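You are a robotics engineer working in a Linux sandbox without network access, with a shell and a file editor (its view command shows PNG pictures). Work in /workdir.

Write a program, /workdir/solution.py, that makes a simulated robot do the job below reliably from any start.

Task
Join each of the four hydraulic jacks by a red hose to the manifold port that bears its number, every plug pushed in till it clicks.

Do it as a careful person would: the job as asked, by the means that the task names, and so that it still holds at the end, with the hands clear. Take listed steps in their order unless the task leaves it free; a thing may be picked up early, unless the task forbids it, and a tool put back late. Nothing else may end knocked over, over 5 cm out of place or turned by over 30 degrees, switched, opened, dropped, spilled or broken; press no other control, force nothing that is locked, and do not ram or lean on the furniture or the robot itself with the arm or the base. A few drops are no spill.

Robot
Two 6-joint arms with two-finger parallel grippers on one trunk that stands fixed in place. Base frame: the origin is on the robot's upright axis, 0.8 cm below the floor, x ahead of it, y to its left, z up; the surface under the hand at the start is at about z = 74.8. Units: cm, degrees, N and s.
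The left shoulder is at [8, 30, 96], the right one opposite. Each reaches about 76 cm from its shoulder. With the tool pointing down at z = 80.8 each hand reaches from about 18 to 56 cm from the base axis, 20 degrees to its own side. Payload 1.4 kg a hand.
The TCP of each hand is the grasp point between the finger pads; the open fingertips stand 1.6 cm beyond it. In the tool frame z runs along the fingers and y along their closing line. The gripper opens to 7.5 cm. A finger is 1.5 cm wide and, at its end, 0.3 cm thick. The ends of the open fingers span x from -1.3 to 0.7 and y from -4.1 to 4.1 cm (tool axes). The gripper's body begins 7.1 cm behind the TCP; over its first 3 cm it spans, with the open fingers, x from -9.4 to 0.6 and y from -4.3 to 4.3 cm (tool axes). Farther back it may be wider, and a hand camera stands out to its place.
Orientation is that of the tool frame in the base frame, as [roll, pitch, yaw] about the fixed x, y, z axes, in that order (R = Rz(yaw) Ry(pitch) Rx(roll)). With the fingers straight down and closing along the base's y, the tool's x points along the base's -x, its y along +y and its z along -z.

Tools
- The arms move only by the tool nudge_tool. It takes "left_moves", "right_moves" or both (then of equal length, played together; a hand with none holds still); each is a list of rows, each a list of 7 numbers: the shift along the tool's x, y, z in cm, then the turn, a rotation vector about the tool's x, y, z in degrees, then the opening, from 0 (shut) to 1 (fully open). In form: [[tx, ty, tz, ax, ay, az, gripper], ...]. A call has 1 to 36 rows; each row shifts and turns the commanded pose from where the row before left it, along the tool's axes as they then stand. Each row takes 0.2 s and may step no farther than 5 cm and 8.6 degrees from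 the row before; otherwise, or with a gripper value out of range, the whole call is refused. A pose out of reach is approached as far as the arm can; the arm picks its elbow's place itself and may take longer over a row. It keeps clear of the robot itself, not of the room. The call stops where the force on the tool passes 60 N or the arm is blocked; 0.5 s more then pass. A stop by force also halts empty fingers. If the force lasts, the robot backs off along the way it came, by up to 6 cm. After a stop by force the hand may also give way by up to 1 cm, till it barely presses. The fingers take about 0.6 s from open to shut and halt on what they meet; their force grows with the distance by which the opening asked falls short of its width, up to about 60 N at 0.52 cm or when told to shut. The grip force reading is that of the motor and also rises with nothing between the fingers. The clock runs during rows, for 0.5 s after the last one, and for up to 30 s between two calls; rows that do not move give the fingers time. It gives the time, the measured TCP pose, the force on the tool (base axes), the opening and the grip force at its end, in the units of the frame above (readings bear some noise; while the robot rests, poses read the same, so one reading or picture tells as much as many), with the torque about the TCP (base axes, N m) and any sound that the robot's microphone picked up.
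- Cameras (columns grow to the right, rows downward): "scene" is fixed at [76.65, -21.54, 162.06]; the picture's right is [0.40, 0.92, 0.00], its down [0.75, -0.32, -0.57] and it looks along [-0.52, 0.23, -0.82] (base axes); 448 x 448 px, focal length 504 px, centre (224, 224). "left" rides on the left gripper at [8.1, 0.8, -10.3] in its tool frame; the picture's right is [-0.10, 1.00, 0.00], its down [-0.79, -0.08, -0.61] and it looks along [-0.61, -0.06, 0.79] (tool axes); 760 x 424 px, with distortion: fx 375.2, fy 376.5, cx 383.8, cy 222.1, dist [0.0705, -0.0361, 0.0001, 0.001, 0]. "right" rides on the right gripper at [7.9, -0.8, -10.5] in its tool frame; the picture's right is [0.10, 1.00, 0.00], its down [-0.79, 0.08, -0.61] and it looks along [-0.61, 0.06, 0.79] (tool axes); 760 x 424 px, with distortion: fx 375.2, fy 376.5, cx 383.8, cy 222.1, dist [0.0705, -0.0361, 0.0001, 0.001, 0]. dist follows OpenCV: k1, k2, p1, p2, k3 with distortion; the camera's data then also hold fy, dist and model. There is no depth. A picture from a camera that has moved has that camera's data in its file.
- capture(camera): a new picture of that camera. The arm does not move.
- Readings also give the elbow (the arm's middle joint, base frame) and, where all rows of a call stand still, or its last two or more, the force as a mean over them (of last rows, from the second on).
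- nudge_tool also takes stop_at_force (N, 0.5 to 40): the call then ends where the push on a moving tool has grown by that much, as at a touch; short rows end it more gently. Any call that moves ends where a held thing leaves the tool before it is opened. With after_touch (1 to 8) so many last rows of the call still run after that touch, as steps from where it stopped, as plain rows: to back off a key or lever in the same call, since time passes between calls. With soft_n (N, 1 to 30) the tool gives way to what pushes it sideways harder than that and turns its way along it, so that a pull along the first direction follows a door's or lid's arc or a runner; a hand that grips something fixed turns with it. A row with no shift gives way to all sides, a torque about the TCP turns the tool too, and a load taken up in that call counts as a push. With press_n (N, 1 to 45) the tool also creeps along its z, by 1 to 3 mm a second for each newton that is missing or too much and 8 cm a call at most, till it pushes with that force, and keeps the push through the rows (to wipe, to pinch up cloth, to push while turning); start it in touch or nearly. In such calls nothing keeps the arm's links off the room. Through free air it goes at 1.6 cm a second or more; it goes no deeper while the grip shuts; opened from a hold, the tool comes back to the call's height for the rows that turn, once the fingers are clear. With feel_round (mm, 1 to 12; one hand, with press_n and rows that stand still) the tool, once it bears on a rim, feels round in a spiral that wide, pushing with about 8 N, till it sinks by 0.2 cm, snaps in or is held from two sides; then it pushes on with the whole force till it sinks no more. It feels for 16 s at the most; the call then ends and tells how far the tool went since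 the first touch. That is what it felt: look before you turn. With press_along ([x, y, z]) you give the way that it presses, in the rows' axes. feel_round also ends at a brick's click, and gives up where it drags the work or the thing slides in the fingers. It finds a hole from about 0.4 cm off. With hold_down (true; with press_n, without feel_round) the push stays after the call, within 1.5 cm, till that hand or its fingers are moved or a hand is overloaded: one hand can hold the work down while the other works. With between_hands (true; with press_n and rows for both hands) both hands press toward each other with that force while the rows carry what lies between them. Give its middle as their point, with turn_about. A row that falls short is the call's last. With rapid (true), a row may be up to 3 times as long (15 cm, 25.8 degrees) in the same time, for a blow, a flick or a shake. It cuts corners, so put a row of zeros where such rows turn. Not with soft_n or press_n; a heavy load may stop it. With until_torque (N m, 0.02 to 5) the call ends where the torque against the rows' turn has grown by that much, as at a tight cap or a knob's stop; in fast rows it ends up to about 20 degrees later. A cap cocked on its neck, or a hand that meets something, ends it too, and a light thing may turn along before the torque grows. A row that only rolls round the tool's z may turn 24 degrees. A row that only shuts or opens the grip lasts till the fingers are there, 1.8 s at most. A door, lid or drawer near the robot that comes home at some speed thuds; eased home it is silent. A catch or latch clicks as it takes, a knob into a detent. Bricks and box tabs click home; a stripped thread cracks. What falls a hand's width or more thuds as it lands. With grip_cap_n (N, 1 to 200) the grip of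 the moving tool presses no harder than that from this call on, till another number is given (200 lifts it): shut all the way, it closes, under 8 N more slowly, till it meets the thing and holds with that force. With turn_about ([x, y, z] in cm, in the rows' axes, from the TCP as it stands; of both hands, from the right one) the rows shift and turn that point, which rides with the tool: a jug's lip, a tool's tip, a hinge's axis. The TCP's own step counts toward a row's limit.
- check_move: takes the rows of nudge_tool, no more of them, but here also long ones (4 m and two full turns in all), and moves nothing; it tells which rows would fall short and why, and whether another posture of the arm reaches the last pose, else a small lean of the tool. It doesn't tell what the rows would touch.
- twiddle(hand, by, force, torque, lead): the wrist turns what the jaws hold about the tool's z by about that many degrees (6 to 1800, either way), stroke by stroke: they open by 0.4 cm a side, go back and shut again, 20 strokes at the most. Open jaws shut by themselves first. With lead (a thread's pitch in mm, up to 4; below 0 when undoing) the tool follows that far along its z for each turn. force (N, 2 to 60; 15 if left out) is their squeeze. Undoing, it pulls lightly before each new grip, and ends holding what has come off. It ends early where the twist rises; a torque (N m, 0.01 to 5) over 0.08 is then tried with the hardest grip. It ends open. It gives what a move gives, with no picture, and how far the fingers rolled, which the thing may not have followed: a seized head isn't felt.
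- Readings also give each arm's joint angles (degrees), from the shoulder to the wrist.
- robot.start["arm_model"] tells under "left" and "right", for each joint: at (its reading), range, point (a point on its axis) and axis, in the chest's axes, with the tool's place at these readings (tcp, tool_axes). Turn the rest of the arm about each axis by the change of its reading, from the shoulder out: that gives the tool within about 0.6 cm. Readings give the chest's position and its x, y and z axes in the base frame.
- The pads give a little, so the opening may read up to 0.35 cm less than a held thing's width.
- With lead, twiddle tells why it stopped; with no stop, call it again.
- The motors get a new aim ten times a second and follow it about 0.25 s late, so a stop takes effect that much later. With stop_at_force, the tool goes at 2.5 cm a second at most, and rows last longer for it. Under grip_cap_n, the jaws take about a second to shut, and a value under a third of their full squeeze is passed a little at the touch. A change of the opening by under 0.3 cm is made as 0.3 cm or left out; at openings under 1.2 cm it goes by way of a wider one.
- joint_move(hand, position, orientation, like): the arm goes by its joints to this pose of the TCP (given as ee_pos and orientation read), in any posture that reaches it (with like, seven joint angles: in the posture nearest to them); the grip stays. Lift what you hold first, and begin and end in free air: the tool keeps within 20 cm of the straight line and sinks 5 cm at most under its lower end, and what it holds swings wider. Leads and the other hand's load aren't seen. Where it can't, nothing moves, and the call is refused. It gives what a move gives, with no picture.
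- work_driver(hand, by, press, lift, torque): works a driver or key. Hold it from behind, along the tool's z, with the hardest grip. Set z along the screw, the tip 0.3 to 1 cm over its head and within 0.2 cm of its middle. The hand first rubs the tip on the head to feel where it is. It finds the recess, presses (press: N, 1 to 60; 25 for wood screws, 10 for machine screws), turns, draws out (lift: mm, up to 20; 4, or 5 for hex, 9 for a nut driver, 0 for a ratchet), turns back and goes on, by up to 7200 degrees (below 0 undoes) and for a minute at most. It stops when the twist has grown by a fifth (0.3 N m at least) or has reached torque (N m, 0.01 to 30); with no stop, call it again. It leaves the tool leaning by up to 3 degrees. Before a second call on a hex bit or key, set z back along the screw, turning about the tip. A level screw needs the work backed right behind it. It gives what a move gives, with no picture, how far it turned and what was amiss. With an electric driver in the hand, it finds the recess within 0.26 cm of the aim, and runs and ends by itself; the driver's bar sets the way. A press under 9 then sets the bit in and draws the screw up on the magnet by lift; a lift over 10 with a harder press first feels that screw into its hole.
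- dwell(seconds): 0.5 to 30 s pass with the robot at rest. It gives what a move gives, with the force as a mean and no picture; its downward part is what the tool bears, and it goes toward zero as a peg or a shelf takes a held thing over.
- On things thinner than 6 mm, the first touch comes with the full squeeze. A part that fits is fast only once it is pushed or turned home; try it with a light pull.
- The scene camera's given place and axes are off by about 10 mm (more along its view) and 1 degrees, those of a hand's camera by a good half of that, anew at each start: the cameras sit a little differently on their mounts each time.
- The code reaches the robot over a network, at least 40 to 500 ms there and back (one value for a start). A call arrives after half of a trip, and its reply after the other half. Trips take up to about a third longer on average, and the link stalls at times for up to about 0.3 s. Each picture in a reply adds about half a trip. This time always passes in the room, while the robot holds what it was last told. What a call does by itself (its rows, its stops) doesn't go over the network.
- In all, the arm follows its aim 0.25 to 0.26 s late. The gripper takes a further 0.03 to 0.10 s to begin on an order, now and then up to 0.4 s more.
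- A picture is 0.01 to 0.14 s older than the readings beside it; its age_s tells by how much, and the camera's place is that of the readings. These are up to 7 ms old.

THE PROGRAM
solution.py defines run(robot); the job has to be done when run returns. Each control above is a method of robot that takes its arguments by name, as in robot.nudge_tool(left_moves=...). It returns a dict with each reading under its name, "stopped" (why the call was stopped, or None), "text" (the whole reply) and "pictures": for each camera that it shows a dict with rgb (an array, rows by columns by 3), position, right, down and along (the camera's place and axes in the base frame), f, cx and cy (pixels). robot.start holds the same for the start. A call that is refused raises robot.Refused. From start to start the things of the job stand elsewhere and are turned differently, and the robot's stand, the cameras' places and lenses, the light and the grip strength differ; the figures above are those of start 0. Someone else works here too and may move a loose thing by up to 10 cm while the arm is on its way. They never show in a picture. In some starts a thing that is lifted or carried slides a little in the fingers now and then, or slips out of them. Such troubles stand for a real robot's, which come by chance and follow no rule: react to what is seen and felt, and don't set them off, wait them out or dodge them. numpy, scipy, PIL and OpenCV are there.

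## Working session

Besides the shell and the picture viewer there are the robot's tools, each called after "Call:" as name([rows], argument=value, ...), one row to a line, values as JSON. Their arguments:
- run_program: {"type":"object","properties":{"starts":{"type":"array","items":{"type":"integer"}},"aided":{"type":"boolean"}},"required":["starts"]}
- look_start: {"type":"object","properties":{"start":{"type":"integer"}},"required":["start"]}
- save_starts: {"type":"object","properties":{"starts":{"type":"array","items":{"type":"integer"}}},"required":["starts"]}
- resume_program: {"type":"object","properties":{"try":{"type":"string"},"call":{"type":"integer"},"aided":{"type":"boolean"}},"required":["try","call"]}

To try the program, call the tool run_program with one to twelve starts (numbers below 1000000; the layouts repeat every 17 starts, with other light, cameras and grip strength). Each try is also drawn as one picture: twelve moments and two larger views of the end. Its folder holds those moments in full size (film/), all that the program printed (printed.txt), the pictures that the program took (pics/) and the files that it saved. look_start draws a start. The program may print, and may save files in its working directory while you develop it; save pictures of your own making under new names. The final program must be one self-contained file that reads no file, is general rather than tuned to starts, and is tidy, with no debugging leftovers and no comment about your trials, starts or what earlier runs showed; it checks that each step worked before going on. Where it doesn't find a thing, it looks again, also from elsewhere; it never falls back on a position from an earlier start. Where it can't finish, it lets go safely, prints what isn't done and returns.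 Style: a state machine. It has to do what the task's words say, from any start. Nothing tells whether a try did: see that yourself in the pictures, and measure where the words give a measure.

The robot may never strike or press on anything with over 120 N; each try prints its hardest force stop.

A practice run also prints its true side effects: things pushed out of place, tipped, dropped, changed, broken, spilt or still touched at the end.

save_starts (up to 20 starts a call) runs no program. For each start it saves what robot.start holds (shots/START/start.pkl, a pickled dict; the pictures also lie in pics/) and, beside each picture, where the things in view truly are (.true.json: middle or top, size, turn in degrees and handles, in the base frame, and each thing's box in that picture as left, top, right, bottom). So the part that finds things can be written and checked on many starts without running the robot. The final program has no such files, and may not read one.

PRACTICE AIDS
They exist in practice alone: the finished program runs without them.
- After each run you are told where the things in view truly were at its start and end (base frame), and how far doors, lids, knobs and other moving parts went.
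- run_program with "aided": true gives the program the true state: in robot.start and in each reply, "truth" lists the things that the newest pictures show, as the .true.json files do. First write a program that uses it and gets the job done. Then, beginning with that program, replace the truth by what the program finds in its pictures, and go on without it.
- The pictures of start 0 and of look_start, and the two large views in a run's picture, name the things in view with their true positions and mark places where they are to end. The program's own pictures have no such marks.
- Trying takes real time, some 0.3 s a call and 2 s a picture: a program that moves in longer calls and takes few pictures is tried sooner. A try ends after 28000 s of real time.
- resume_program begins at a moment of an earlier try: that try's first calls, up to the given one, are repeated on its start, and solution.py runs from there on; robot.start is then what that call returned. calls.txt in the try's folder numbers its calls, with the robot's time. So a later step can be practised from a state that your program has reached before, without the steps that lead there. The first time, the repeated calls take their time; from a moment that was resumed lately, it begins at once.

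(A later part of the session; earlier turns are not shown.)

Call:
run_program(starts=[0,12,6,16])

```text
start 0: the program ran to its end; ended at 260 s after 228 calls; force stops 1, the hardest at 102 N; side effects: none; picture: runs/014_start0/film.png
truly, at the start (base frame, cm): red hydraulic hose middle [30.1, 24.3, 75.4]; hose plug middle [42.0, 24.1, 75.8], turned -74.0 degrees; hose plug middle [40.6, 29.7, 75.8], turned -80.0 degrees; red hydraulic hose middle [34.3, 7.8, 75.4]; hose plug middle [45.2, 3.1, 75.8], turned -99.0 degrees; hose plug middle [46.2, 10.1, 75.8], turned -93.0 degrees; red hydraulic hose middle [28.7, -2.9, 75.5]; hose plug middle [39.4, -0.5, 76.0], turned 112.0 degrees; hose plug middle [39.9, -3.7, 75.8], turned 78.0 degrees; red hydraulic hose middle [29.6, -12.9, 75.9]; hose plug middle [40.6, -13.9, 76.0], turned -105.0 degrees; hose plug middle [38.7, -21.2, 75.8], turned -132.0 degrees; top plate middle [40.5, 41.0, 75.9], turned -88.0 degrees; gear wheel middle [24.8, 46.0, 75.5], turned -68.0 degrees; candle holder middle [33.5, 56.3, 76.0], turned -88.0 degrees
truly, at the end (base frame, cm): red hydraulic hose middle [30.1, 24.3, 75.4]; hose plug middle [42.0, 24.1, 75.8], turned -74.0 degrees; hose plug middle [40.6, 29.7, 75.8], turned -80.0 degrees; red hydraulic hose middle [36.3, 12.3, 78.2]; hose plug middle [47.8, 8.1, 79.6], turned -88.0 degrees; hose plug middle [47.5, 17.2, 79.7], turned -89.0 degrees; red hydraulic hose middle [37.3, -8.6, 78.8]; hose plug middle [47.1, -3.9, 76.0], turned 124.0 degrees; hose plug middle [48.3, -5.7, 79.6], turned 93.0 degrees; red hydraulic hose middle [29.6, -12.9, 75.9]; hose plug middle [40.7, -14.0, 76.0], turned -104.0 degrees; hose plug middle [38.7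, -21.2, 75.8], turned -132.0 degrees; gear wheel middle [24.8, 46.0, 75.5], turned -68.0 degrees; top plate middle [40.5, 41.0, 75.9], turned -88.0 degrees; candle holder middle [33.5, 56.3, 76.0], turned -88.0 degrees
90 SETBACK the plug was not gripped well
119 SETBACK the plug did not click
204 SETBACK the plug is no longer where it was
230 SETBACK the plug is no longer where it was
256 SETBACK the plug is no longer where it was
Not done: the plug is no longer where it was
2:19 1:25m 5:15 views 81 real 384

start 12: the program ran to its end; ended at 204 s after 172 calls; force stops 3, the hardest at 178 N; side effects: none; picture: runs/014_start12/film.png
truly, at the start (base frame, cm): red hydraulic hose middle [27.6, 24.4, 73.6]; hose plug middle [39.5, 24.6, 74.1], turned -74.0 degrees; hose plug middle [37.8, 30.4, 74.1], turned -74.0 degrees; red hydraulic hose middle [25.9, 15.7, 73.6]; hose plug middle [36.7, 10.9, 74.1], turned -99.0 degrees; hose plug middle [37.7, 16.8, 74.1], turned -99.0 degrees; red hydraulic hose middle [34.9, -10.0, 73.6]; hose plug middle [39.5, 0.8, 74.1], turned -40.0 degrees; hose plug middle [44.7, -2.9, 74.1], turned -37.0 degrees; red hydraulic hose middle [29.1, -21.2, 73.6]; hose plug middle [41.3, -18.3, 74.1], turned -93.0 degrees; hose plug middle [39.0, -28.7, 74.1], turned -111.0 degrees
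truly, at the end (base frame, cm): red hydraulic hose middle [27.6, 24.4, 73.6]; hose plug middle [39.5, 24.6, 74.1], turned -74.0 degrees; hose plug middle [37.8, 30.4, 74.1], turned -74.0 degrees; red hydraulic hose middle [25.9, 15.7, 73.6]; hose plug middle [36.7, 10.9, 74.1], turned -99.0 degrees; hose plug middle [37.7, 16.8, 74.1], turned -99.0 degrees; red hydraulic hose middle [37.3, -5.2, 75.0]; hose plug middle [48.6, -2.5, 77.8], turned -87.0 degrees; hose plug middle [47.9, -3.6, 74.1], turned -59.0 degrees; red hydraulic hose middle [29.1, -21.2, 73.6]; hose plug middle [41.3, -18.3, 74.1], turned -93.0 degrees; hose plug middle [39.0, -28.7, 74.1], turned -111.0 degrees; gear wheel middle [23.2, 48.2, 73.8], turned -66.0 degrees; top plate middle [39.0, 43.8, 74.2], turned -86.0 degrees; candle holder middle [31.4, 58.8, 74.3], turned -86.0 degrees
95 SETBACK the plug was not gripped well
123 SETBACK the plug was not gripped well
150 SETBACK the plug was not gripped well
176 SETBACK the plug was not gripped well
201 SETBACK the plug was not gripped well
Not done: the plug was not gripped well
5:19 views 51 real 338

start 6: the program ran to its end; ended at 400 s after 285 calls; force stops 0; side effects: none; picture: runs/014_start6/film.png
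truly, at the start (base frame, cm): red hydraulic hose middle [29.9, 27.3, 74.4]; hose plug middle [41.6, 32.1, 74.8], turned -52.0 degrees; hose plug middle [33.1, 39.7, 74.8], turned -29.0 degrees; red hydraulic hose middle [27.6, 10.0, 74.5]; hose plug middle [36.8, 15.5, 74.9], turned -21.0 degrees; hose plug middle [33.9, 20.2, 74.8], turned -47.0 degrees; red hydraulic hose middle [27.9, 1.3, 74.7]; hose plug middle [39.2, -0.7, 74.8], turned -114.0 degrees; hose plug middle [38.4, -3.3, 74.8], turned -100.0 degrees; red hydraulic hose middle [31.5, -12.2, 74.4]; hose plug middle [43.4, -11.7, 74.8], turned -102.0 degrees; hose plug middle [42.1, -17.5, 74.8], turned -102.0 degrees; top plate middle [39.5, 51.3, 74.9], turned -88.0 degrees; gear wheel middle [23.8, 56.4, 74.5], turned -68.0 degrees; filter candle middle [29.8, 63.7, 81.0], turned -88.0 degrees; filter candle middle [35.4, 63.9, 81.0], turned -88.0 degrees
truly, at the end (base frame, cm): red hydraulic hose middle [29.9, 27.3, 74.4]; hose plug middle [41.6, 32.1, 74.8], turned -52.0 degrees; hose plug middle [33.1, 39.7, 74.8], turned -29.0 degrees; red hydraulic hose middle [35.6, 23.3, 77.3]; hose plug middle [46.8, 18.4, 78.7], turned -88.0 degrees; hose plug middle [46.4, 27.6, 78.6], turned -89.0 degrees; red hydraulic hose middle [36.2, -0.3, 76.8]; hose plug middle [47.3, 4.7, 78.6], turned -88.0 degrees; hose plug middle [47.5, -4.4, 78.6], turned -89.0 degrees; red hydraulic hose middle [37.4, -2.5, 77.6]; hose plug middle [47.1, 9.2, 78.6], turned -87.0 degrees; hose plug middle [47.8, -13.4, 78.6], turned -90.0 degrees
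400 Traceback (most recent call last):
  File "solution.py", line 1300, in run
    try: _run(robot)
         ~~~~^^^^^^^
  File "solution.py", line 1270, in run
    job.run()
    ~~~~~~~^^
  File "solution.py", line 948, in run
    state = state()
  File "solution.py", line 1072, in survey
    debug("survey", arm.side, view.marks_seen, len(layout.loose), "of", count, "surplus", layout.surplus, [round(layout.certainty(i)) for i in range(len(layout.ends))], layout.mate)
                                                                                                           ~~~~~^^^^^^^^^^^^^^^^^^^^^
OverflowError: cannot convert float infinity to integer

6:29 5:25 1:19 2:29 7:29 4:29 views 104 real 563

start 16: the program ran to its end; ended at 323 s after 309 calls; force stops 0; side effects: none; picture: runs/014_start16/film.png
truly, at the start (base frame, cm): red hydraulic hose middle [30.0, 24.4, 74.3]; hose plug middle [41.5, 21.6, 74.7], turned -89.0 degrees; hose plug middle [41.4, 27.6, 74.7], turned -89.0 degrees; red hydraulic hose middle [29.6, 1.8, 74.3]; hose plug middle [41.2, 4.1, 74.7], turned -64.0 degrees; hose plug middle [38.6, 9.5, 74.7], turned -64.0 degrees; red hydraulic hose middle [29.4, -6.8, 74.6]; hose plug middle [40.3, -2.1, 74.7], turned -80.0 degrees; hose plug middle [40.6, -5.9, 74.7], turned -70.0 degrees; red hydraulic hose middle [26.6, -10.4, 74.4]; hose plug middle [37.5, -15.4, 74.8], turned -129.0 degrees; hose plug middle [33.6, -19.8, 74.7], turned -127.0 degrees; top plate middle [37.1, 43.6, 74.9], turned -84.0 degrees; gear wheel middle [21.1, 47.5, 74.5], turned -64.0 degrees
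truly, at the end (base frame, cm): red hydraulic hose middle [29.9, 24.5, 74.3]; hose plug middle [41.2, 22.9, 74.7], turned -82.0 degrees; hose plug middle [41.4, 27.6, 74.7], turned -89.0 degrees; red hydraulic hose middle [34.4, 12.5, 75.5]; hose plug middle [46.7, 11.3, 78.5], turned -84.0 degrees; hose plug middle [43.7, 20.4, 74.7], turned -67.0 degrees; red hydraulic hose middle [37.4, -7.9, 76.4]; hose plug middle [48.0, -2.5, 78.6], turned -84.0 degrees; hose plug middle [49.0, -11.5, 78.5], turned -84.0 degrees; red hydraulic hose middle [32.2, -11.1, 74.9]; hose plug middle [39.1, -20.6, 75.0], turned -159.0 degrees; hose plug middle [34.5, -22.4, 74.7], turned -152.0 degrees; filter candle middle [26.6, 55.3, 80.9], turned -84.0 degrees; gear wheel middle [21.1, 47.5, 74.5], turned -64.0 degrees; filter candle middle [32.1, 55.8, 80.9], turned -84.0 degrees; top plate middle [37.1, 43.6, 74.9], turned -84.0 degrees
208 SETBACK the plug did not click
220 SETBACK the plug had to be laid down
249 SETBACK the plug had to be laid down
281 SETBACK the plug did not click
320 SETBACK the plug had to be laid down
Not done: the plug had to be laid down
5:19 6:25 2:29 views 113 real 538
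```

```bash
cd /workdir; grep -n -B6 -A4 "force" runs/014_start12/log.txt | cut -c1-230 | head -40; echo; grep -n -B6 -A4 "force" runs/014_start0/log.txt | cut -c1-230 | head -30; grep -A3 "lying" runs/014_start0/log.txt | tail -12 | cut -c1-200
```

```text
44-   95 c83 v26 SETBACK the plug was not gripped well
45-   95 c83 v26 == survey right 6
46-  100 c87 v27 survey right 13 7 of 7 surplus 0 [30, 37, 37, 30, 49, 30, 30, 49] {0: 3, 1: 2, 4: 7, 5: 6, 3: 0, 2: 1, 7: 4, 6: 5}
47-  100 c87 v27 == choose right 6
48-  100 c87 v27 chose 4 [-2.27 -8.08 -3.86] 26 for 6 right [(-15, 4, 6, 'r'), (98, 4, 6, 'l')]
49-  100 c87 v27 == grasp right 6
50:  105 c88 v27    !! right ['stopped in row 10 (right hand): the force on the tool passed its limit at 82 N (the readings are from after the stop); the commanded pose is now the measured one'] F [-0.1, 0.3, 1.8]
51-  105 c89 v28    lying q 0.95 4 [-2.02 -8.02 -3.92] [ 0.58  0.12 25.65] miss [-1.02  0.02  0.59] [ 0.09 -0.11 -0.01]
52-  106 c91 v29    lying q 0.97 4 [-1.99 -8.04 -3.93] [ 0.88  0.52 25.89] miss [-0.96  0.    0.51] [-0.   -1.93  0.05]
53-  108 c93 v30    lying q 0.95 4 [-1.95 -8.04 -3.95] [ 0.58 -0.35 25.76] miss [-0.93  0.01  0.49] [ 0.67 -2.11  0.36]
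54-  110 c95 v31    lying q 0.95 4 [-1.96 -8.03 -3.94] [ 0.61  0.18 25.77] miss [-0.97  0.01  0.55] [ 0.57 -0.6   0.27]
--
75-  160 c133 v40    lying q 0.97 5 [-2.01 -8.02 -3.86] [ 0.73 -0.4  29.43] miss [-0.88 -0.47  0.51] [0.69 0.38 0.1 ]
76-  161 c135 v41    lying q 0.95 5 [-1.99 -8.01 -3.87] [ 1.   -0.51 29.43] miss [-0.81 -0.51  0.43] [ 1.32 -1.4   0.66]
77-  163 c137 v42    lying q 0.97 5 [-1.97 -8.01 -3.89] [ 0.97 -0.64 29.44] miss [-0.8  -0.52  0.43] [ 1.34 -1.46  0.54]
78-  164 c139 v43    lying q 0.95 5 [-1.96 -8.   -3.9 ] [ 0.72 -0.47 29.42] miss [-0.85 -0.53  0.46] [ 0.92 -1.2  -0.19]
79-  165 c141 v44    lying q 0.98 5 [-1.95 -8.   -3.91] [ 0.19 -0.56 29.45] miss [-0.86 -0.57  0.48] [ 0.21 -0.71  0.12]
80-  169 c144 v44    down [-1.01  0.59  3.94]
81:  170 c145 v44    !! right ['stopped in row 1 (right hand): the force on the tool passed its limit at 68 N (the readings are from after the stop); the commanded pose is now the measured one'] F [-1.1, -1.0, 1.6]
82-  176 c149 v44 SETBACK the plug was not gripped well
83-  176 c149 v44 == survey right 6
84-  179 c153 v45 survey right 13 7 of 7 surplus 0 [46, 30, 30, 48, 46, 30, 30, 48] {0: 4, 1: 2, 3: 7, 5: 6, 4: 0, 2: 1, 7: 3, 6: 5}
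85-  179 c153 v45 == choose right 6
--
88-  185 c155 v46    lying q 0.95 4 [-1.95 -7.99 -3.94] [ 0.63 -0.24 28.02] miss [-0.56 -0.3   0.32] [0.7  0.16 0.33]
89-  187 c157 v47    lying q 0.95 4 [-1.93 -8.01 -3.94] [ 1.03  0.48 28.15] miss [-0.47 -0.33  0.25] [ 1.57 -1.08 -0.03]
90-  188 c159 v48    lying q 0.97 4 [-1.89 -8.   -3.96] [ 1.2   0.73 28.37] miss [-0.46 -0.37  0.24] [ 1.57 -1.4  -0.17]
91-  190 c161 v49    lying q 0.97 5 [-1.95 -8.   -3.92] [ 0.42 -0.36 28.03] miss [-0.44 -0.44  0.24] [ 0.63 -1.32  0.46]
92-  191 c163 v50    lying q 0.92 5 [-1.97 -8.02 -3.91] [ 0.84 -0.05 28.13] miss [-0.44 -0.47  0.25] [ 0.2  -0.81  0.53]
93-  195 c166 v50    down [-0.69  0.57  4.03]
94:  196 c167 v50    !! right ['stopped in row 2 (right hand): the force on the tool passed its limit at 178 N (the readings are from after the stop); the commanded pose is now the measured one'] F [0.5, 0.6, -0.4]
95-  201 c171 v50 SETBACK the plug was not gripped well

140-  230 c211 v75 == survey right 6
141-  236 c215 v76 survey right 3 4 of 5 surplus -1 [45, 31, 31, 45, 31] {0: 3, 1: 2, 4: 5, 3: 0, 2: 1, 5: 4}
142-  244 c220 v77 survey left 6 5 of 5 surplus 0 [74, 101, 74, 101, 74, 74] {0: 2, 1: 3, 4: 5, 2: 0, 3: 1, 5: 4}
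143-  244 c220 v77 == choose left 6
144-  250 c221 v77 chose 4 [-2.34 -4.98 -3.7 ] 43 for 6 right [(-14, 4, 6, 'r')]
145-  250 c221 v77 == grasp right 6
146:  253 c222 v77    !! right ['stopped in row 12 (right hand): the force on the tool passed its limit at 102 N (the readings are from after the stop); the commanded pose is now the measured one'] F [0.4, 0.7, 2.4]
147-  253 c223 v78    lying q 0.9 4 [-2.2  -4.99 -3.75] [-31.35   2.4   32.87] miss [-1.18  0.53  0.67] [ 4.72 -0.26  8.29]
148-  255 c225 v79    lying q 0.58 6 [-2.22 -5.03 -3.76] [-30.67   3.53  33.08] miss [-0.79  0.54  0.43] [-1.14 -0.8   0.08]
149-  256 c227 v80    lying q 0.4 6 [-2.29 -5.07 -3.64] [-30.36   1.81  33.36] miss [-0.69  0.53  0.36] [-1.75 -1.53 -0.38]
150-  256 c227 v80 SETBACK the plug is no longer where it was
  226 c205 v72    lying q 0.83 3 [-2.24 -4.94 -3.74] [25.63  2.94 33.14] miss [-0.93  0.61  0.54] [2.41 0.17 4.69]
  227 c207 v73    lying q 0.52 6 [-2.26 -5.   -3.76] [27.    3.79 33.48] miss [-0.67  0.64  0.36] [-1.39 -0.71 -0.17]
  229 c209 v74    lying q 0.57 6 [-2.23 -5.01 -3.78] [28.06  4.26 33.47] miss [-0.75  0.64  0.41] [-1.36  3.6  -0.13]
  230 c211 v75    lying q 0.27 6 [-2.28 -5.07 -3.65] [29.63  1.98 33.  ] miss [-0.61  0.62  0.28] [-0.81 -4.29  1.06]
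  230 c211 v75 SETBACK the plug is no longer where it was
  230 c211 v75 == survey right 6
  236 c215 v76 survey right 3 4 of 5 surplus -1 [45, 31, 31, 45, 31] {0: 3, 1: 2, 4: 5, 3: 0, 2: 1, 5: 4}
--
  253 c223 v78    lying q 0.9 4 [-2.2  -4.99 -3.75] [-31.35   2.4   32.87] miss [-1.18  0.53  0.67] [ 4.72 -0.26  8.29]
  255 c225 v79    lying q 0.58 6 [-2.22 -5.03 -3.76] [-30.67   3.53  33.08] miss [-0.79  0.54  0.43] [-1.14 -0.8   0.08]
  256 c227 v80    lying q 0.4 6 [-2.29 -5.07 -3.64] [-30.36   1.81  33.36] miss [-0.69  0.53  0.36] [-1.75 -1.53 -0.38]
  256 c227 v80 SETBACK the plug is no longer where it was
```

```bash
cd /workdir; grep -n "" runs/014_start16/log.txt | sed -n '118,200p' | cut -c1-190
```

```text
118:  184 c180 v66    held q 0.82 n 5 tip [-0.42  0.14 -0.07] ang [-1.31  0.11  0.5 ] H [ 0.66  0.01 -0.87] [-1.19 -0.1   0.56] w 2.11
119:  186 c182 v67    held q 0.79 n 5 tip [-0.27 -0.04  0.02] ang [-1.57  0.01 -0.87] H [ 0.65 -0.01 -0.87] [-1.5  -0.17 -0.2 ] w 2.11
120:  186 c182 v67 == push left 1
121:  187 c183 v67   push 3 0 steady True click 0
122:  187 c184 v68    held q 0.85 n 6 tip [0.2  0.07 0.1 ] ang [-0.35 -0.61  0.43] H [ 0.5   0.03 -0.81] [-0.39 -0.04  0.58] w 2.11
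123:  188 c185 v68   push 7 0 steady True click 0
124:  188 c186 v69    held q 0.83 n 6 tip [0.51 0.07 0.15] ang [-0.4  -1.99  0.22] H [ 0.59  0.03 -0.79] [-0.58 -1.25  0.59] w 2.11
125:  190 c187 v69   push 11 0 steady True click 0
126:  190 c188 v70    held q 0.8 n 6 tip [1.09 0.   0.09] ang [-1.62 -1.89 -0.28] H [ 0.68 -0.01 -0.84] [-1.72 -1.2  -0.06] w 2.11
127:  191 c189 v70   push 15 0 steady True click 0
128:  191 c190 v71    held q 0.84 n 5 tip [1.22 0.02 0.01] ang [-1.55 -0.66 -0.07] H [ 0.7   0.   -0.88] [-1.75 -0.59  0.12] w 2.11
129:  192 c191 v71   push 19 0 steady True click 0
130:  192 c192 v72    held q 0.87 n 5 tip [1.22 0.03 0.03] ang [-1.55 -0.54  0.  ] H [ 0.69  0.   -0.88] [-1.65 -0.6   0.21] w 2.11
131:  195 c194 v72   push 18 25 steady True click 0
132:  195 c195 v73    held q 0.82 n 5 tip [1.21 0.01 0.02] ang [-2.36 -0.19 -0.3 ] H [ 0.64 -0.   -0.87] [-1.88 -0.35 -0.09] w 2.11
133:  198 c197 v73    !! left ['stopped in row 4 (left hand): the arm was blocked; the commanded pose is now the measured one'] F [-3.2, 1.3, -0.6]
134:  198 c197 v73   push 18 29 steady False click 0
135:  198 c198 v74    held q 0.98 n 6 tip [ 0.38  0.01 -0.11] ang [-1.48  3.51  0.17] H [ 0.82  0.   -0.94] [-0.4   0.6   0.54] w 2.11
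136:  201 c200 v74    !! left ['stopped in row 4 (left hand): the arm was blocked; the commanded pose is now the measured one'] F [-3.9, 2.2, -1.1]
137:  201 c200 v74   push 18 33 steady False click 0
138:  201 c201 v75    held q 0.86 n 6 tip [ 0.2  -0.12 -0.15] ang [-2.35  4.45 -1.13] H [ 0.8  -0.01 -0.96] [-1.59  4.63 -0.08] w 2.11
139:  205 c203 v75    !! left ['stopped in row 4 (left hand): the arm was blocked; the commanded pose is now the measured one'] F [-11.0, 0.6, 7.4]
140:  205 c203 v75   push 18 37 steady False click 0
141:  205 c204 v76    held q 0.26 n 4 tip [0.78 0.11 0.37] ang [-12.54   2.94   1.82] H [ 0.78  0.03 -1.18] [-11.4    7.97   1.78] w 2.08
142:  208 c207 v77    held q 0.6 n 4 tip [ 0.66  0.05 -0.  ] ang [-10.98   4.53   1.54] H [ 0.69  0.02 -1.31] [-9.12 13.63  0.86] w 2.08
143:  208 c207 v77 SETBACK the plug did not click
144:  208 c207 v77 == align left 1
145:  210 c209 v78    held q 0.73 n 7 tip [-2.48  0.22 -1.2 ] ang [-7.14  1.73 -0.5 ] H [ 0.73  0.01 -1.3 ] [-8.02 13.05  0.56] w 2.08
146:  210 c209 v78 == recover left 1
147:  212 c210 v78 == lay_down left 1
148:  212 c210 v78 lay down at [-12.    12.    -3.73]
149:  220 c214 v78 SETBACK the plug had to be laid down
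150:  220 c214 v78 == survey left 1
151:  224 c218 v79 survey left 11 5 of 5 surplus 0 [64, 79, 64, 64, 79, 64] {0: 3, 1: 4, 2: 5, 3: 0, 4: 1, 5: 2}
152:  224 c218 v79 == choose left 1
153:  224 c218 v79 chose 2 [-2.93 15.57 -3.89] 18 for 1 left [(-15, 2, 1, 'l')]
154:  224 c218 v79 == grasp left 1
155:  228 c220 v80    lying q 0.95 6 [-2.83 15.63 -3.89] [-2.98 -0.16 17.12] miss [-0.35  0.26  0.2 ] [-0.12 -0.6   0.45]
156:  230 c222 v81    lying q 0.98 3 [-2.72 15.6  -3.95] [-3.47 -0.12 16.85] miss [ 0.23 -0.05 -0.13] [ 0.34 -0.04  0.4 ]
157:  232 c224 v81    down [ 0.35 -0.32  0.2 ]
158:  236 c227 v82    held q 0.76 n 0 tip [-0.92  0.58 -1.6 ] ang [-3.43  0.8  16.76] H [ 0.41 -0.02 -0.9 ] [-4.25  1.39 -0.44] w 2.08
159:  236 c227 v82 == carry left 1
160:  238 c229 v83    held q 0.84 n 6 tip [-2.88 -0.    3.09] ang [-3.51 -1.23  0.55] H [ 0.06  0.01 -0.75] [-3.63  0.75 -0.32] w 2.08
161:  238 c229 v83 == align left 1
162:  240 c231 v84    held q 0.87 n 5 tip [-1.52  0.07 -0.27] ang [-3.73  0.93  0.37] H [ 0.22  0.   -0.84] [-3.78  1.33 -0.09] w 2.08
163:  240 c231 v84 == recover left 1
164:  242 c232 v84 == lay_down left 1
165:  242 c232 v84 lay down at [-12.    12.    -3.73]
166:  249 c236 v84 SETBACK the plug had to be laid down
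167:  249 c236 v84 == survey left 1
168:  254 c240 v85 survey left 11 5 of 5 surplus 0 [65, 81, 81, 65, 65, 65] {0: 4, 1: 2, 3: 5, 4: 0, 2: 1, 5: 3}
169:  254 c240 v85 == choose left 1
170:  254 c240 v85 chose 3 [-3.66 16.13 -3.85] 21 for 1 left [(-15, 3, 1, 'l')]
171:  254 c240 v85 == grasp left 1
172:  258 c242 v86    lying q 0.98 2 [-3.52 16.16 -3.87] [-3.37  0.63 19.08] miss [-0.18 -0.01  0.1 ] [ 0.68 -0.71  0.82]
173:  259 c244 v87    lying q 0.92 2 [-3.4  16.2  -3.91] [-3.19  0.47 18.93] miss [ 0.01  0.12 -0.  ] [0.43 0.18 0.42]
174:  262 c246 v87    down [ 0.2  -0.11  0.17]
175:  265 c249 v88    held q 0.85 n 0 tip [-1.46  1.46 -1.67] ang [-2.89  0.78 19.2 ] H [ 0.64  0.   -0.89] [-3.75  0.34  0.25] w 2.11
176:  265 c249 v88 == carry left 1
177:  267 c251 v89    held q 0.83 n 7 tip [-2.81 -0.22  2.92] ang [-4.07 -0.   -0.24] H [ 0.46  0.   -0.83] [-3.97  1.01 -0.22] w 2.11
178:  267 c251 v89 == align left 1
179:  269 c253 v90    held q 0.97 n 5 tip [-1.82  0.14 -0.16] ang [-3.89 -0.28 -0.11] H [ 0.49  0.   -0.83] [-4.03  0.15 -0.12] w 2.08
180:  270 c255 v91    held q 0.77 n 5 tip [-0.61 -0.16  0.13] ang [-4.98 -0.69 -0.13] H [ 0.7  -0.02 -0.9 ] [-4.92  0.33 -0.29] w 2.08
181:  272 c257 v92    held q 0.8 n 5 tip [-0.9   0.01  0.08] ang [-3.04 -0.61  0.64] H [ 0.5   0.02 -0.82] [-3.18 -0.24  0.45] w 2.08
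182:  273 c259 v93    held q 0.73 n 5 tip [-0.2   0.19 -0.1 ] ang [-3.8  -0.7   0.41] H [ 0.62  0.01 -0.86] [-3.76 -0.63  0.33] w 2.08
183:  275 c261 v94    held q 0.84 n 6 tip [-0.23  0.06 -0.05] ang [-3.57  0.57 -0.03] H [ 0.61  0.   -0.87] [-3.57 -0.23  0.02] w 2.08
184:  275 c261 v94 == push left 1
185:  276 c262 v94   push 3 0 steady True click 0
186:  276 c263 v95    held q 0.86 n 6 tip [0.09 0.03 0.13] ang [-3.76  0.61 -0.24] H [ 0.41  0.02 -0.8 ] [-3.42  0.5   0.24] w 2.08
187:  278 c264 v95   push 7 0 steady True click 0
188:  278 c265 v96    held q 0.75 n 6 tip [0.14 0.04 0.1 ] ang [-4.49  0.34 -0.6 ] H [ 0.41  0.01 -0.8 ] [-3.98  0.4  -0.03] w 2.08
189:  281 c268 v97    held q 0.91 n 5 tip [-1.23  0.34 -0.17] ang [-3.71 -0.43  0.21] H [ 0.55  0.03 -0.83] [-3.09 -0.54  0.67] w 2.08
190:  281 c268 v97 SETBACK the plug did not click
191:  281 c268 v97 == align left 1
192:  282 c270 v98    held q 0.85 n 5 tip [-1.58 -0.01 -0.01] ang [-3.61  0.19 -0.05] H [ 0.53  0.02 -0.83] [-3.53  0.02  0.53] w 2.08
193:  283 c272 v99    held q 0.77 n 6 tip [-1.25 -0.21  0.29] ang [-4.06 -0.26 -0.7 ] H [ 0.47  0.   -0.81] [-3.81 -0.09 -0.06] w 2.08
194:  285 c274 v100    held q 0.8 n 5 tip [-0.6  -0.1  -0.02] ang [-3.06  0.07 -0.12] H [ 0.52  0.02 -0.83] [-3.21 -0.14  0.45] w 2.08
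195:  286 c276 v101    held q 0.77 n 5 tip [-0.35  0.15 -0.01] ang [-3.96 -0.27  0.2 ] H [ 0.6   0.01 -0.85] [-4.09 -0.43  0.33] w 2.08
196:  287 c278 v102    held q 0.81 n 6 tip [-0.3   0.07 -0.  ] ang [-4.13  0.26  0.03] H [ 0.59  0.01 -0.85] [-4.05 -0.14  0.2 ] w 2.08
197:  287 c278 v102 == push left 1
198:  289 c279 v102   push 3 0 steady True click 0
199:  289 c280 v103    held q 0.77 n 6 tip [0.16 0.03 0.08] ang [-3.67  0.36 -0.11] H [ 0.38  0.02 -0.78] [-3.57  0.7   0.17] w 2.08
200:  290 c281 v103   push 7 0 steady True click 0
```

```bash
cd /workdir; grep -n "" runs/014_start0/log.txt | sed -n '8,110p' | cut -c1-190
```

```text
8:   31 c30 v8 chose 7 [-3.92  1.82 -3.83] -10 for 2 left [(-6, 7, 2, 'l'), (-6, 6, 1, 'l'), (-5, 1, 5, 'r'), (-3, 1, 5, 'l')]
9:   31 c30 v8 == grasp left 2
10:   36 c32 v9    lying q 0.97 2 [-3.83  1.92 -3.93] [ -0.7    0.07 -10.41] miss [-1.38  0.26  0.78] [-0.   -0.73  0.17]
11:   38 c34 v10    lying q 0.98 3 [-3.77  1.93 -3.92] [ -0.8    0.32 -10.76] miss [-0.25 -0.05  0.14] [ 0.54 -0.27 -0.07]
12:   40 c36 v10    down [ 0.04 -0.03  0.17]
13:   43 c39 v11    held q 0.9 n 2 tip [-1.69 -5.22 -1.66] ang [  0.49   0.14 -10.29] H [ 0.72  0.01 -0.89] [-0.11 -0.24  0.47] w 2.09
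14:   43 c39 v11 == carry left 2
15:   45 c41 v12    held q 0.96 n 5 tip [-2.69 -0.56  2.86] ang [-0.92 -0.2  -0.79] H [ 0.61 -0.   -0.85] [-0.28 -0.27 -0.11] w 2.09
16:   45 c41 v12 == align left 2
17:   47 c43 v13    held q 0.98 n 5 tip [-1.69  0.08  0.5 ] ang [-0.5  -0.18  0.28] H [ 0.64 -0.01 -0.86] [-0.33 -0.41 -0.14] w 2.09
18:   48 c45 v14    held q 0.98 n 5 tip [-1.09  0.21 -0.27] ang [0.15 0.08 0.85] H [ 0.63  0.   -0.85] [-0.01 -0.53  0.18] w 2.09
19:   50 c47 v15    held q 0.94 n 6 tip [-0.41 -0.24  0.28] ang [ 0.04 -1.05  0.23] H [ 0.64  0.01 -0.85] [ 0.2  -0.91  0.39] w 2.09
20:   51 c49 v16    held q 0.96 n 6 tip [-0.4   0.03  0.06] ang [ 0.46 -0.16  0.1 ] H [ 0.63  0.   -0.85] [ 0.22 -0.6   0.16] w 2.09
21:   51 c49 v16 == push left 2
22:   52 c50 v16   push 3 0 steady True click 0
23:   52 c51 v17    held q 0.89 n 7 tip [ 0.42 -0.    0.08] ang [-0.07 -0.09 -0.09] H [ 0.58 -0.   -0.82] [-0.19 -0.32 -0.11] w 2.09
24:   54 c52 v17   push 7 0 steady True click 0
25:   54 c53 v18    held q 0.91 n 7 tip [1.02 0.06 0.13] ang [ 1.2  -1.74  0.88] H [ 0.69  0.02 -0.83] [ 1.12 -1.73  0.76] w 2.09
26:   55 c54 v18   push 11 0 steady True click 0
27:   55 c55 v19    held q 0.96 n 7 tip [1.09 0.05 0.08] ang [ 0.62 -0.27  0.33] H [ 0.65  0.02 -0.84] [ 0.69 -0.9   0.52] w 2.09
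28:   56 c56 v19   push 15 0 steady True click 0
29:   56 c57 v20    held q 0.91 n 7 tip [ 1.34  0.01 -0.03] ang [-0.09  0.89 -0.01] H [ 0.64  0.   -0.88] [-0.06  0.35  0.12] w 2.09
30:   58 c58 v20    !! left ['heard: snap'] F [-18.1, -1.3, -1.6]
31:   58 c58 v20   push 19 0 steady True click 1
32:   59 c59 v20 == release left 2
33:   63 c62 v21    seated 2 q 0.75 9 [ 1.6  -0.02 -0.09] [-0.63  1.2  -0.26]
34:   63 c62 v21 == survey left 2
35:   68 c66 v22 survey left 6 7 of 7 surplus 0 [52, 52, 52, 52, 81, 75, 81, 75] {0: 1, 2: 3, 4: 6, 5: 7, 1: 0, 3: 2, 6: 4, 7: 5}
36:   68 c66 v22 == choose left 2
37:   68 c66 v22 chose 5 [-2.65  9.8  -3.87] -12 for 1 left [(-15, 5, 1, 'l')]
38:   68 c66 v22 == grasp left 1
39:   73 c68 v23    lying q 0.95 4 [-2.1   9.9  -3.93] [ -1.47   0.55 -11.7 ] miss [-1.61  0.37  0.93] [-0.68  0.02 -0.49]
40:   75 c70 v24    lying q 0.97 2 [-2.1   9.85 -3.97] [ -2.01   0.83 -11.84] miss [-0.55  0.02  0.3 ] [-0.04 -1.   -0.54]
41:   76 c72 v25    lying q 0.98 2 [-2.11  9.84 -3.97] [ -1.82   0.86 -11.83] miss [-0.55  0.02  0.3 ] [-0.12 -1.48 -0.47]
42:   77 c74 v26    lying q 0.98 2 [-2.07  9.81 -4.  ] [ -2.12   0.6  -11.7 ] miss [-0.58  0.02  0.32] [-0.21 -1.46 -0.56]
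43:   78 c76 v27    lying q 0.97 2 [-2.1   9.81 -3.99] [ -1.72   0.73 -11.69] miss [-0.57  0.02  0.31] [-0.18 -1.53 -0.44]
44:   82 c79 v27    down [-0.7  -0.13  2.18]
45:   86 c81 v27    !! left ['stopped in row 5 (left hand): the held thing left the tool; the commanded pose is now the measured one'] F [-0.7, -0.7, 0.8]
46:   90 c84 v27 SETBACK the plug was not gripped well
47:   90 c84 v27 == survey left 1
48:   94 c88 v28 survey left 8 7 of 7 surplus 0 [58, 58, 58, 78, 58, 73, 78, 73] {0: 1, 2: 4, 3: 6, 5: 7, 1: 0, 4: 2, 6: 3, 7: 5}
49:   94 c88 v28 == choose left 1
50:   94 c88 v28 chose 5 [-2.25 12.62 -3.88] 2 for 1 left [(-16, 5, 1, 'l')]
51:   94 c88 v28 == grasp left 1
52:  100 c90 v29    lying q 0.97 4 [-2.24 12.71 -3.82] [-8.21  0.35  2.  ] miss [-0.98  0.09  0.56] [-0.35 -0.3  -0.24]
53:  101 c92 v30    lying q 0.98 3 [-2.24 12.73 -3.83] [-8.16  0.81  1.85] miss [-0.32 -0.09  0.18] [ 0.28 -0.38  0.01]
54:  104 c94 v30    down [ 0.15 -0.1   0.09]
55:  106 c97 v31    held q 0.91 n 5 tip [-0.21 -2.92 -1.63] ang [-6.89  1.04  2.3 ] H [ 0.63  0.01 -0.8 ] [-7.2   0.72  0.15] w 2.09
56:  106 c97 v31 == carry left 1
57:  109 c99 v32    held q 0.89 n 7 tip [-2.18 -0.24  3.23] ang [-7.51 -1.9   0.47] H [ 0.65  0.02 -0.77] [-7.45 -0.39  0.34] w 2.09
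58:  109 c99 v32 == align left 1
59:  110 c101 v33    held q 0.93 n 6 tip [-1.82 -0.12  0.15] ang [-7.88 -0.15 -0.16] H [ 0.6   0.   -0.77] [-7.99  0.24  0.04] w 2.09
60:  112 c103 v34    held q 0.96 n 6 tip [-0.93  0.01 -0.07] ang [-8.21 -0.47  0.74] H [ 0.65  0.02 -0.78] [-7.88 -0.22  0.59] w 2.09
61:  113 c105 v35    held q 0.98 n 6 tip [-0.52 -0.04  0.05] ang [-8.65 -0.31 -0.24] H [ 0.71  0.   -0.81] [-8.52 -0.28  0.32] w 2.09
62:  113 c105 v35 == push left 1
63:  114 c106 v35   push 3 0 steady True click 0
64:  114 c107 v36    held q 0.98 n 6 tip [ 0.07 -0.18 -0.25] ang [-8.04  0.87 -0.45] H [ 0.74  0.   -0.82] [-8.42 -0.11  0.24] w 2.09
65:  116 c108 v36   push 7 0 steady True click 0
66:  116 c109 v37    held q 1.0 n 6 tip [ 0.07 -0.18 -0.26] ang [-7.54  0.81 -0.44] H [ 0.73  0.   -0.82] [-8.17 -0.03  0.27] w 2.09
67:  119 c112 v38    held q 0.87 n 7 tip [-1.2   0.25 -0.34] ang [-5.94 -1.24  0.92] H [ 0.79  0.04 -0.77] [-7.13 -2.61  1.42] w 2.09
68:  119 c112 v38 SETBACK the plug did not click
69:  119 c112 v38 == align left 1
70:  120 c114 v39    held q 0.91 n 6 tip [-1.52 -0.21  0.18] ang [-7.02 -0.24 -0.09] H [ 0.71  0.04 -0.75] [-6.68 -1.99  1.3 ] w 2.05
71:  121 c116 v40    held q 0.87 n 6 tip [-1.16 -0.16  0.43] ang [-7.2  -0.23 -0.12] H [ 0.72  0.04 -0.75] [-6.98 -2.09  1.21] w 2.05
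72:  123 c118 v41    held q 0.89 n 5 tip [-0.72 -0.12 -0.18] ang [-6.42  2.33 -1.01] H [ 0.63  0.02 -0.78] [-6.75 -0.14  0.49] w 2.05
73:  124 c120 v42    held q 0.95 n 6 tip [-0.35 -0.02 -0.15] ang [-8.1   1.34 -0.33] H [ 0.66  0.02 -0.79] [-8.03 -0.18  0.61] w 2.05
74:  126 c122 v43    held q 0.95 n 6 tip [-0.57  0.22 -0.47] ang [-7.65  0.88  0.17] H [ 0.65  0.02 -0.78] [-7.8  -0.37  0.63] w 2.05
75:  127 c124 v44    held q 0.93 n 6 tip [-0.38  0.14 -0.24] ang [-7.92  0.39  0.1 ] H [ 0.68  0.01 -0.79] [-8.19 -0.32  0.48] w 2.05
76:  128 c126 v45    held q 0.95 n 6 tip [-0.07  0.03  0.11] ang [-8.27 -0.08 -0.15] H [ 0.72  0.01 -0.83] [-8.23  0.03  0.4 ] w 2.05
77:  129 c128 v46    held q 0.91 n 6 tip [-0.42 -0.06 -0.06] ang [-8.17 -0.05  0.05] H [ 0.69  0.02 -0.8 ] [-8.09 -0.27  0.6 ] w 2.05
78:  129 c128 v46 == push left 1
79:  131 c129 v46   push 3 0 steady True click 0
80:  131 c130 v47    held q 0.91 n 6 tip [0.23 0.11 0.38] ang [-7.55 -3.33  1.13] H [ 0.75  0.05 -0.72] [-7.67 -3.44  1.62] w 2.05
81:  132 c131 v47   push 7 0 steady True click 0
82:  132 c132 v48    held q 0.91 n 5 tip [0.75 0.08 0.25] ang [-8.   -1.77  0.11] H [ 0.78  0.02 -0.74] [-8.6  -3.41  0.86] w 2.05
83:  133 c133 v48   push 11 0 steady True click 0
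84:  133 c134 v49    held q 0.98 n 6 tip [0.98 0.07 0.08] ang [-6.88  1.45 -0.24] H [ 0.6   0.03 -0.75] [-7.68 -0.45  0.64] w 2.05
85:  135 c135 v49   push 15 0 steady True click 0
86:  135 c136 v50    held q 0.98 n 6 tip [0.98 0.06 0.07] ang [-7.09  1.53 -0.29] H [ 0.6   0.03 -0.75] [-7.91 -0.25  0.55] w 2.05
87:  136 c137 v50   push 19 0 steady True click 0
88:  136 c138 v51    held q 0.93 n 6 tip [1.04 0.06 0.05] ang [-6.87  1.58 -0.16] H [ 0.56  0.03 -0.75] [-7.7   0.15  0.42] w 2.05
89:  139 c140 v51    !! left ['heard: snap'] F [-16.0, -1.7, -0.1]
90:  139 c140 v51   push 18 25 steady True click 1
91:  140 c141 v51 == release left 1
92:  144 c144 v52    seated 1 q 0.74 7 [ 1.58  0.01 -0.12] [-7.51  2.   -0.14]
93:  144 c144 v52 == survey left 1
94:  148 c148 v53 survey left 7 6 of 6 surplus 0 [52, 52, 52, 52, 85, 85] {0: 2, 1: 3, 4: 5, 2: 0, 3: 1, 5: 4}
95:  148 c148 v53 == choose left 1
96:  153 c149 v53 chose 2 [-9.43 -4.67 -3.86] -12 for 5 right [(-5, 2, 5, 'r'), (-3, 2, 5, 'l'), (-3, 0, 6, 'r'), (9, 1, 7, 'r')]
97:  153 c149 v53 == grasp right 5
98:  156 c151 v54    lying q 0.95 5 [-9.3  -4.65 -3.86] [ -0.04   1.18 -13.78] miss [-1.    0.14  0.58] [0.8  0.24 1.36]
99:  157 c153 v55    lying q 0.98 4 [-9.31 -4.66 -3.82] [ -0.07   1.29 -13.76] miss [-0.21  0.14  0.12] [-0.2  -0.22  0.74]
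100:  160 c155 v55    down [0.12 0.11 0.22]
101:  163 c158 v56    held q 0.87 n 4 tip [-7.15  1.15 -1.61] ang [ -0.05   0.9  -14.7 ] H [ 0.63  0.01 -0.9 ] [ 0.44  0.99 -0.67] w 2.13
102:  163 c158 v56 == carry right 5
103:  165 c160 v57    held q 0.96 n 7 tip [-2.81  0.11  3.13] ang [-0.92 -0.84 -0.85] H [ 0.42 -0.02 -0.8 ] [-0.89  0.1  -1.06] w 2.13
104:  165 c160 v57 == align right 5
105:  167 c162 v58    held q 0.96 n 5 tip [-2.06  0.01 -0.27] ang [-0.09  0.66  1.01] H [ 0.45  0.   -0.82] [ 0.05  0.47 -0.4 ] w 2.13
106:  168 c164 v59    held q 0.93 n 6 tip [-0.85  0.24  0.03] ang [ 0.37 -0.09  0.77] H [ 0.44 -0.   -0.82] [ 0.09  0.45 -0.37] w 2.09
107:  170 c166 v60    held q 0.91 n 6 tip [-0.65  0.18 -0.02] ang [ 0.21 -0.12  0.39] H [ 0.44 -0.   -0.81] [ 0.09  0.36 -0.23] w 2.09
108:  171 c168 v61    held q 0.98 n 6 tip [-0.34 -0.06  0.02] ang [ 0.31 -0.01 -0.  ] H [ 0.46 -0.   -0.83] [ 0.15  0.53 -0.2 ] w 2.09
109:  171 c168 v61 == push right 5
110:  172 c169 v61   push 3 0 steady True click 0
```

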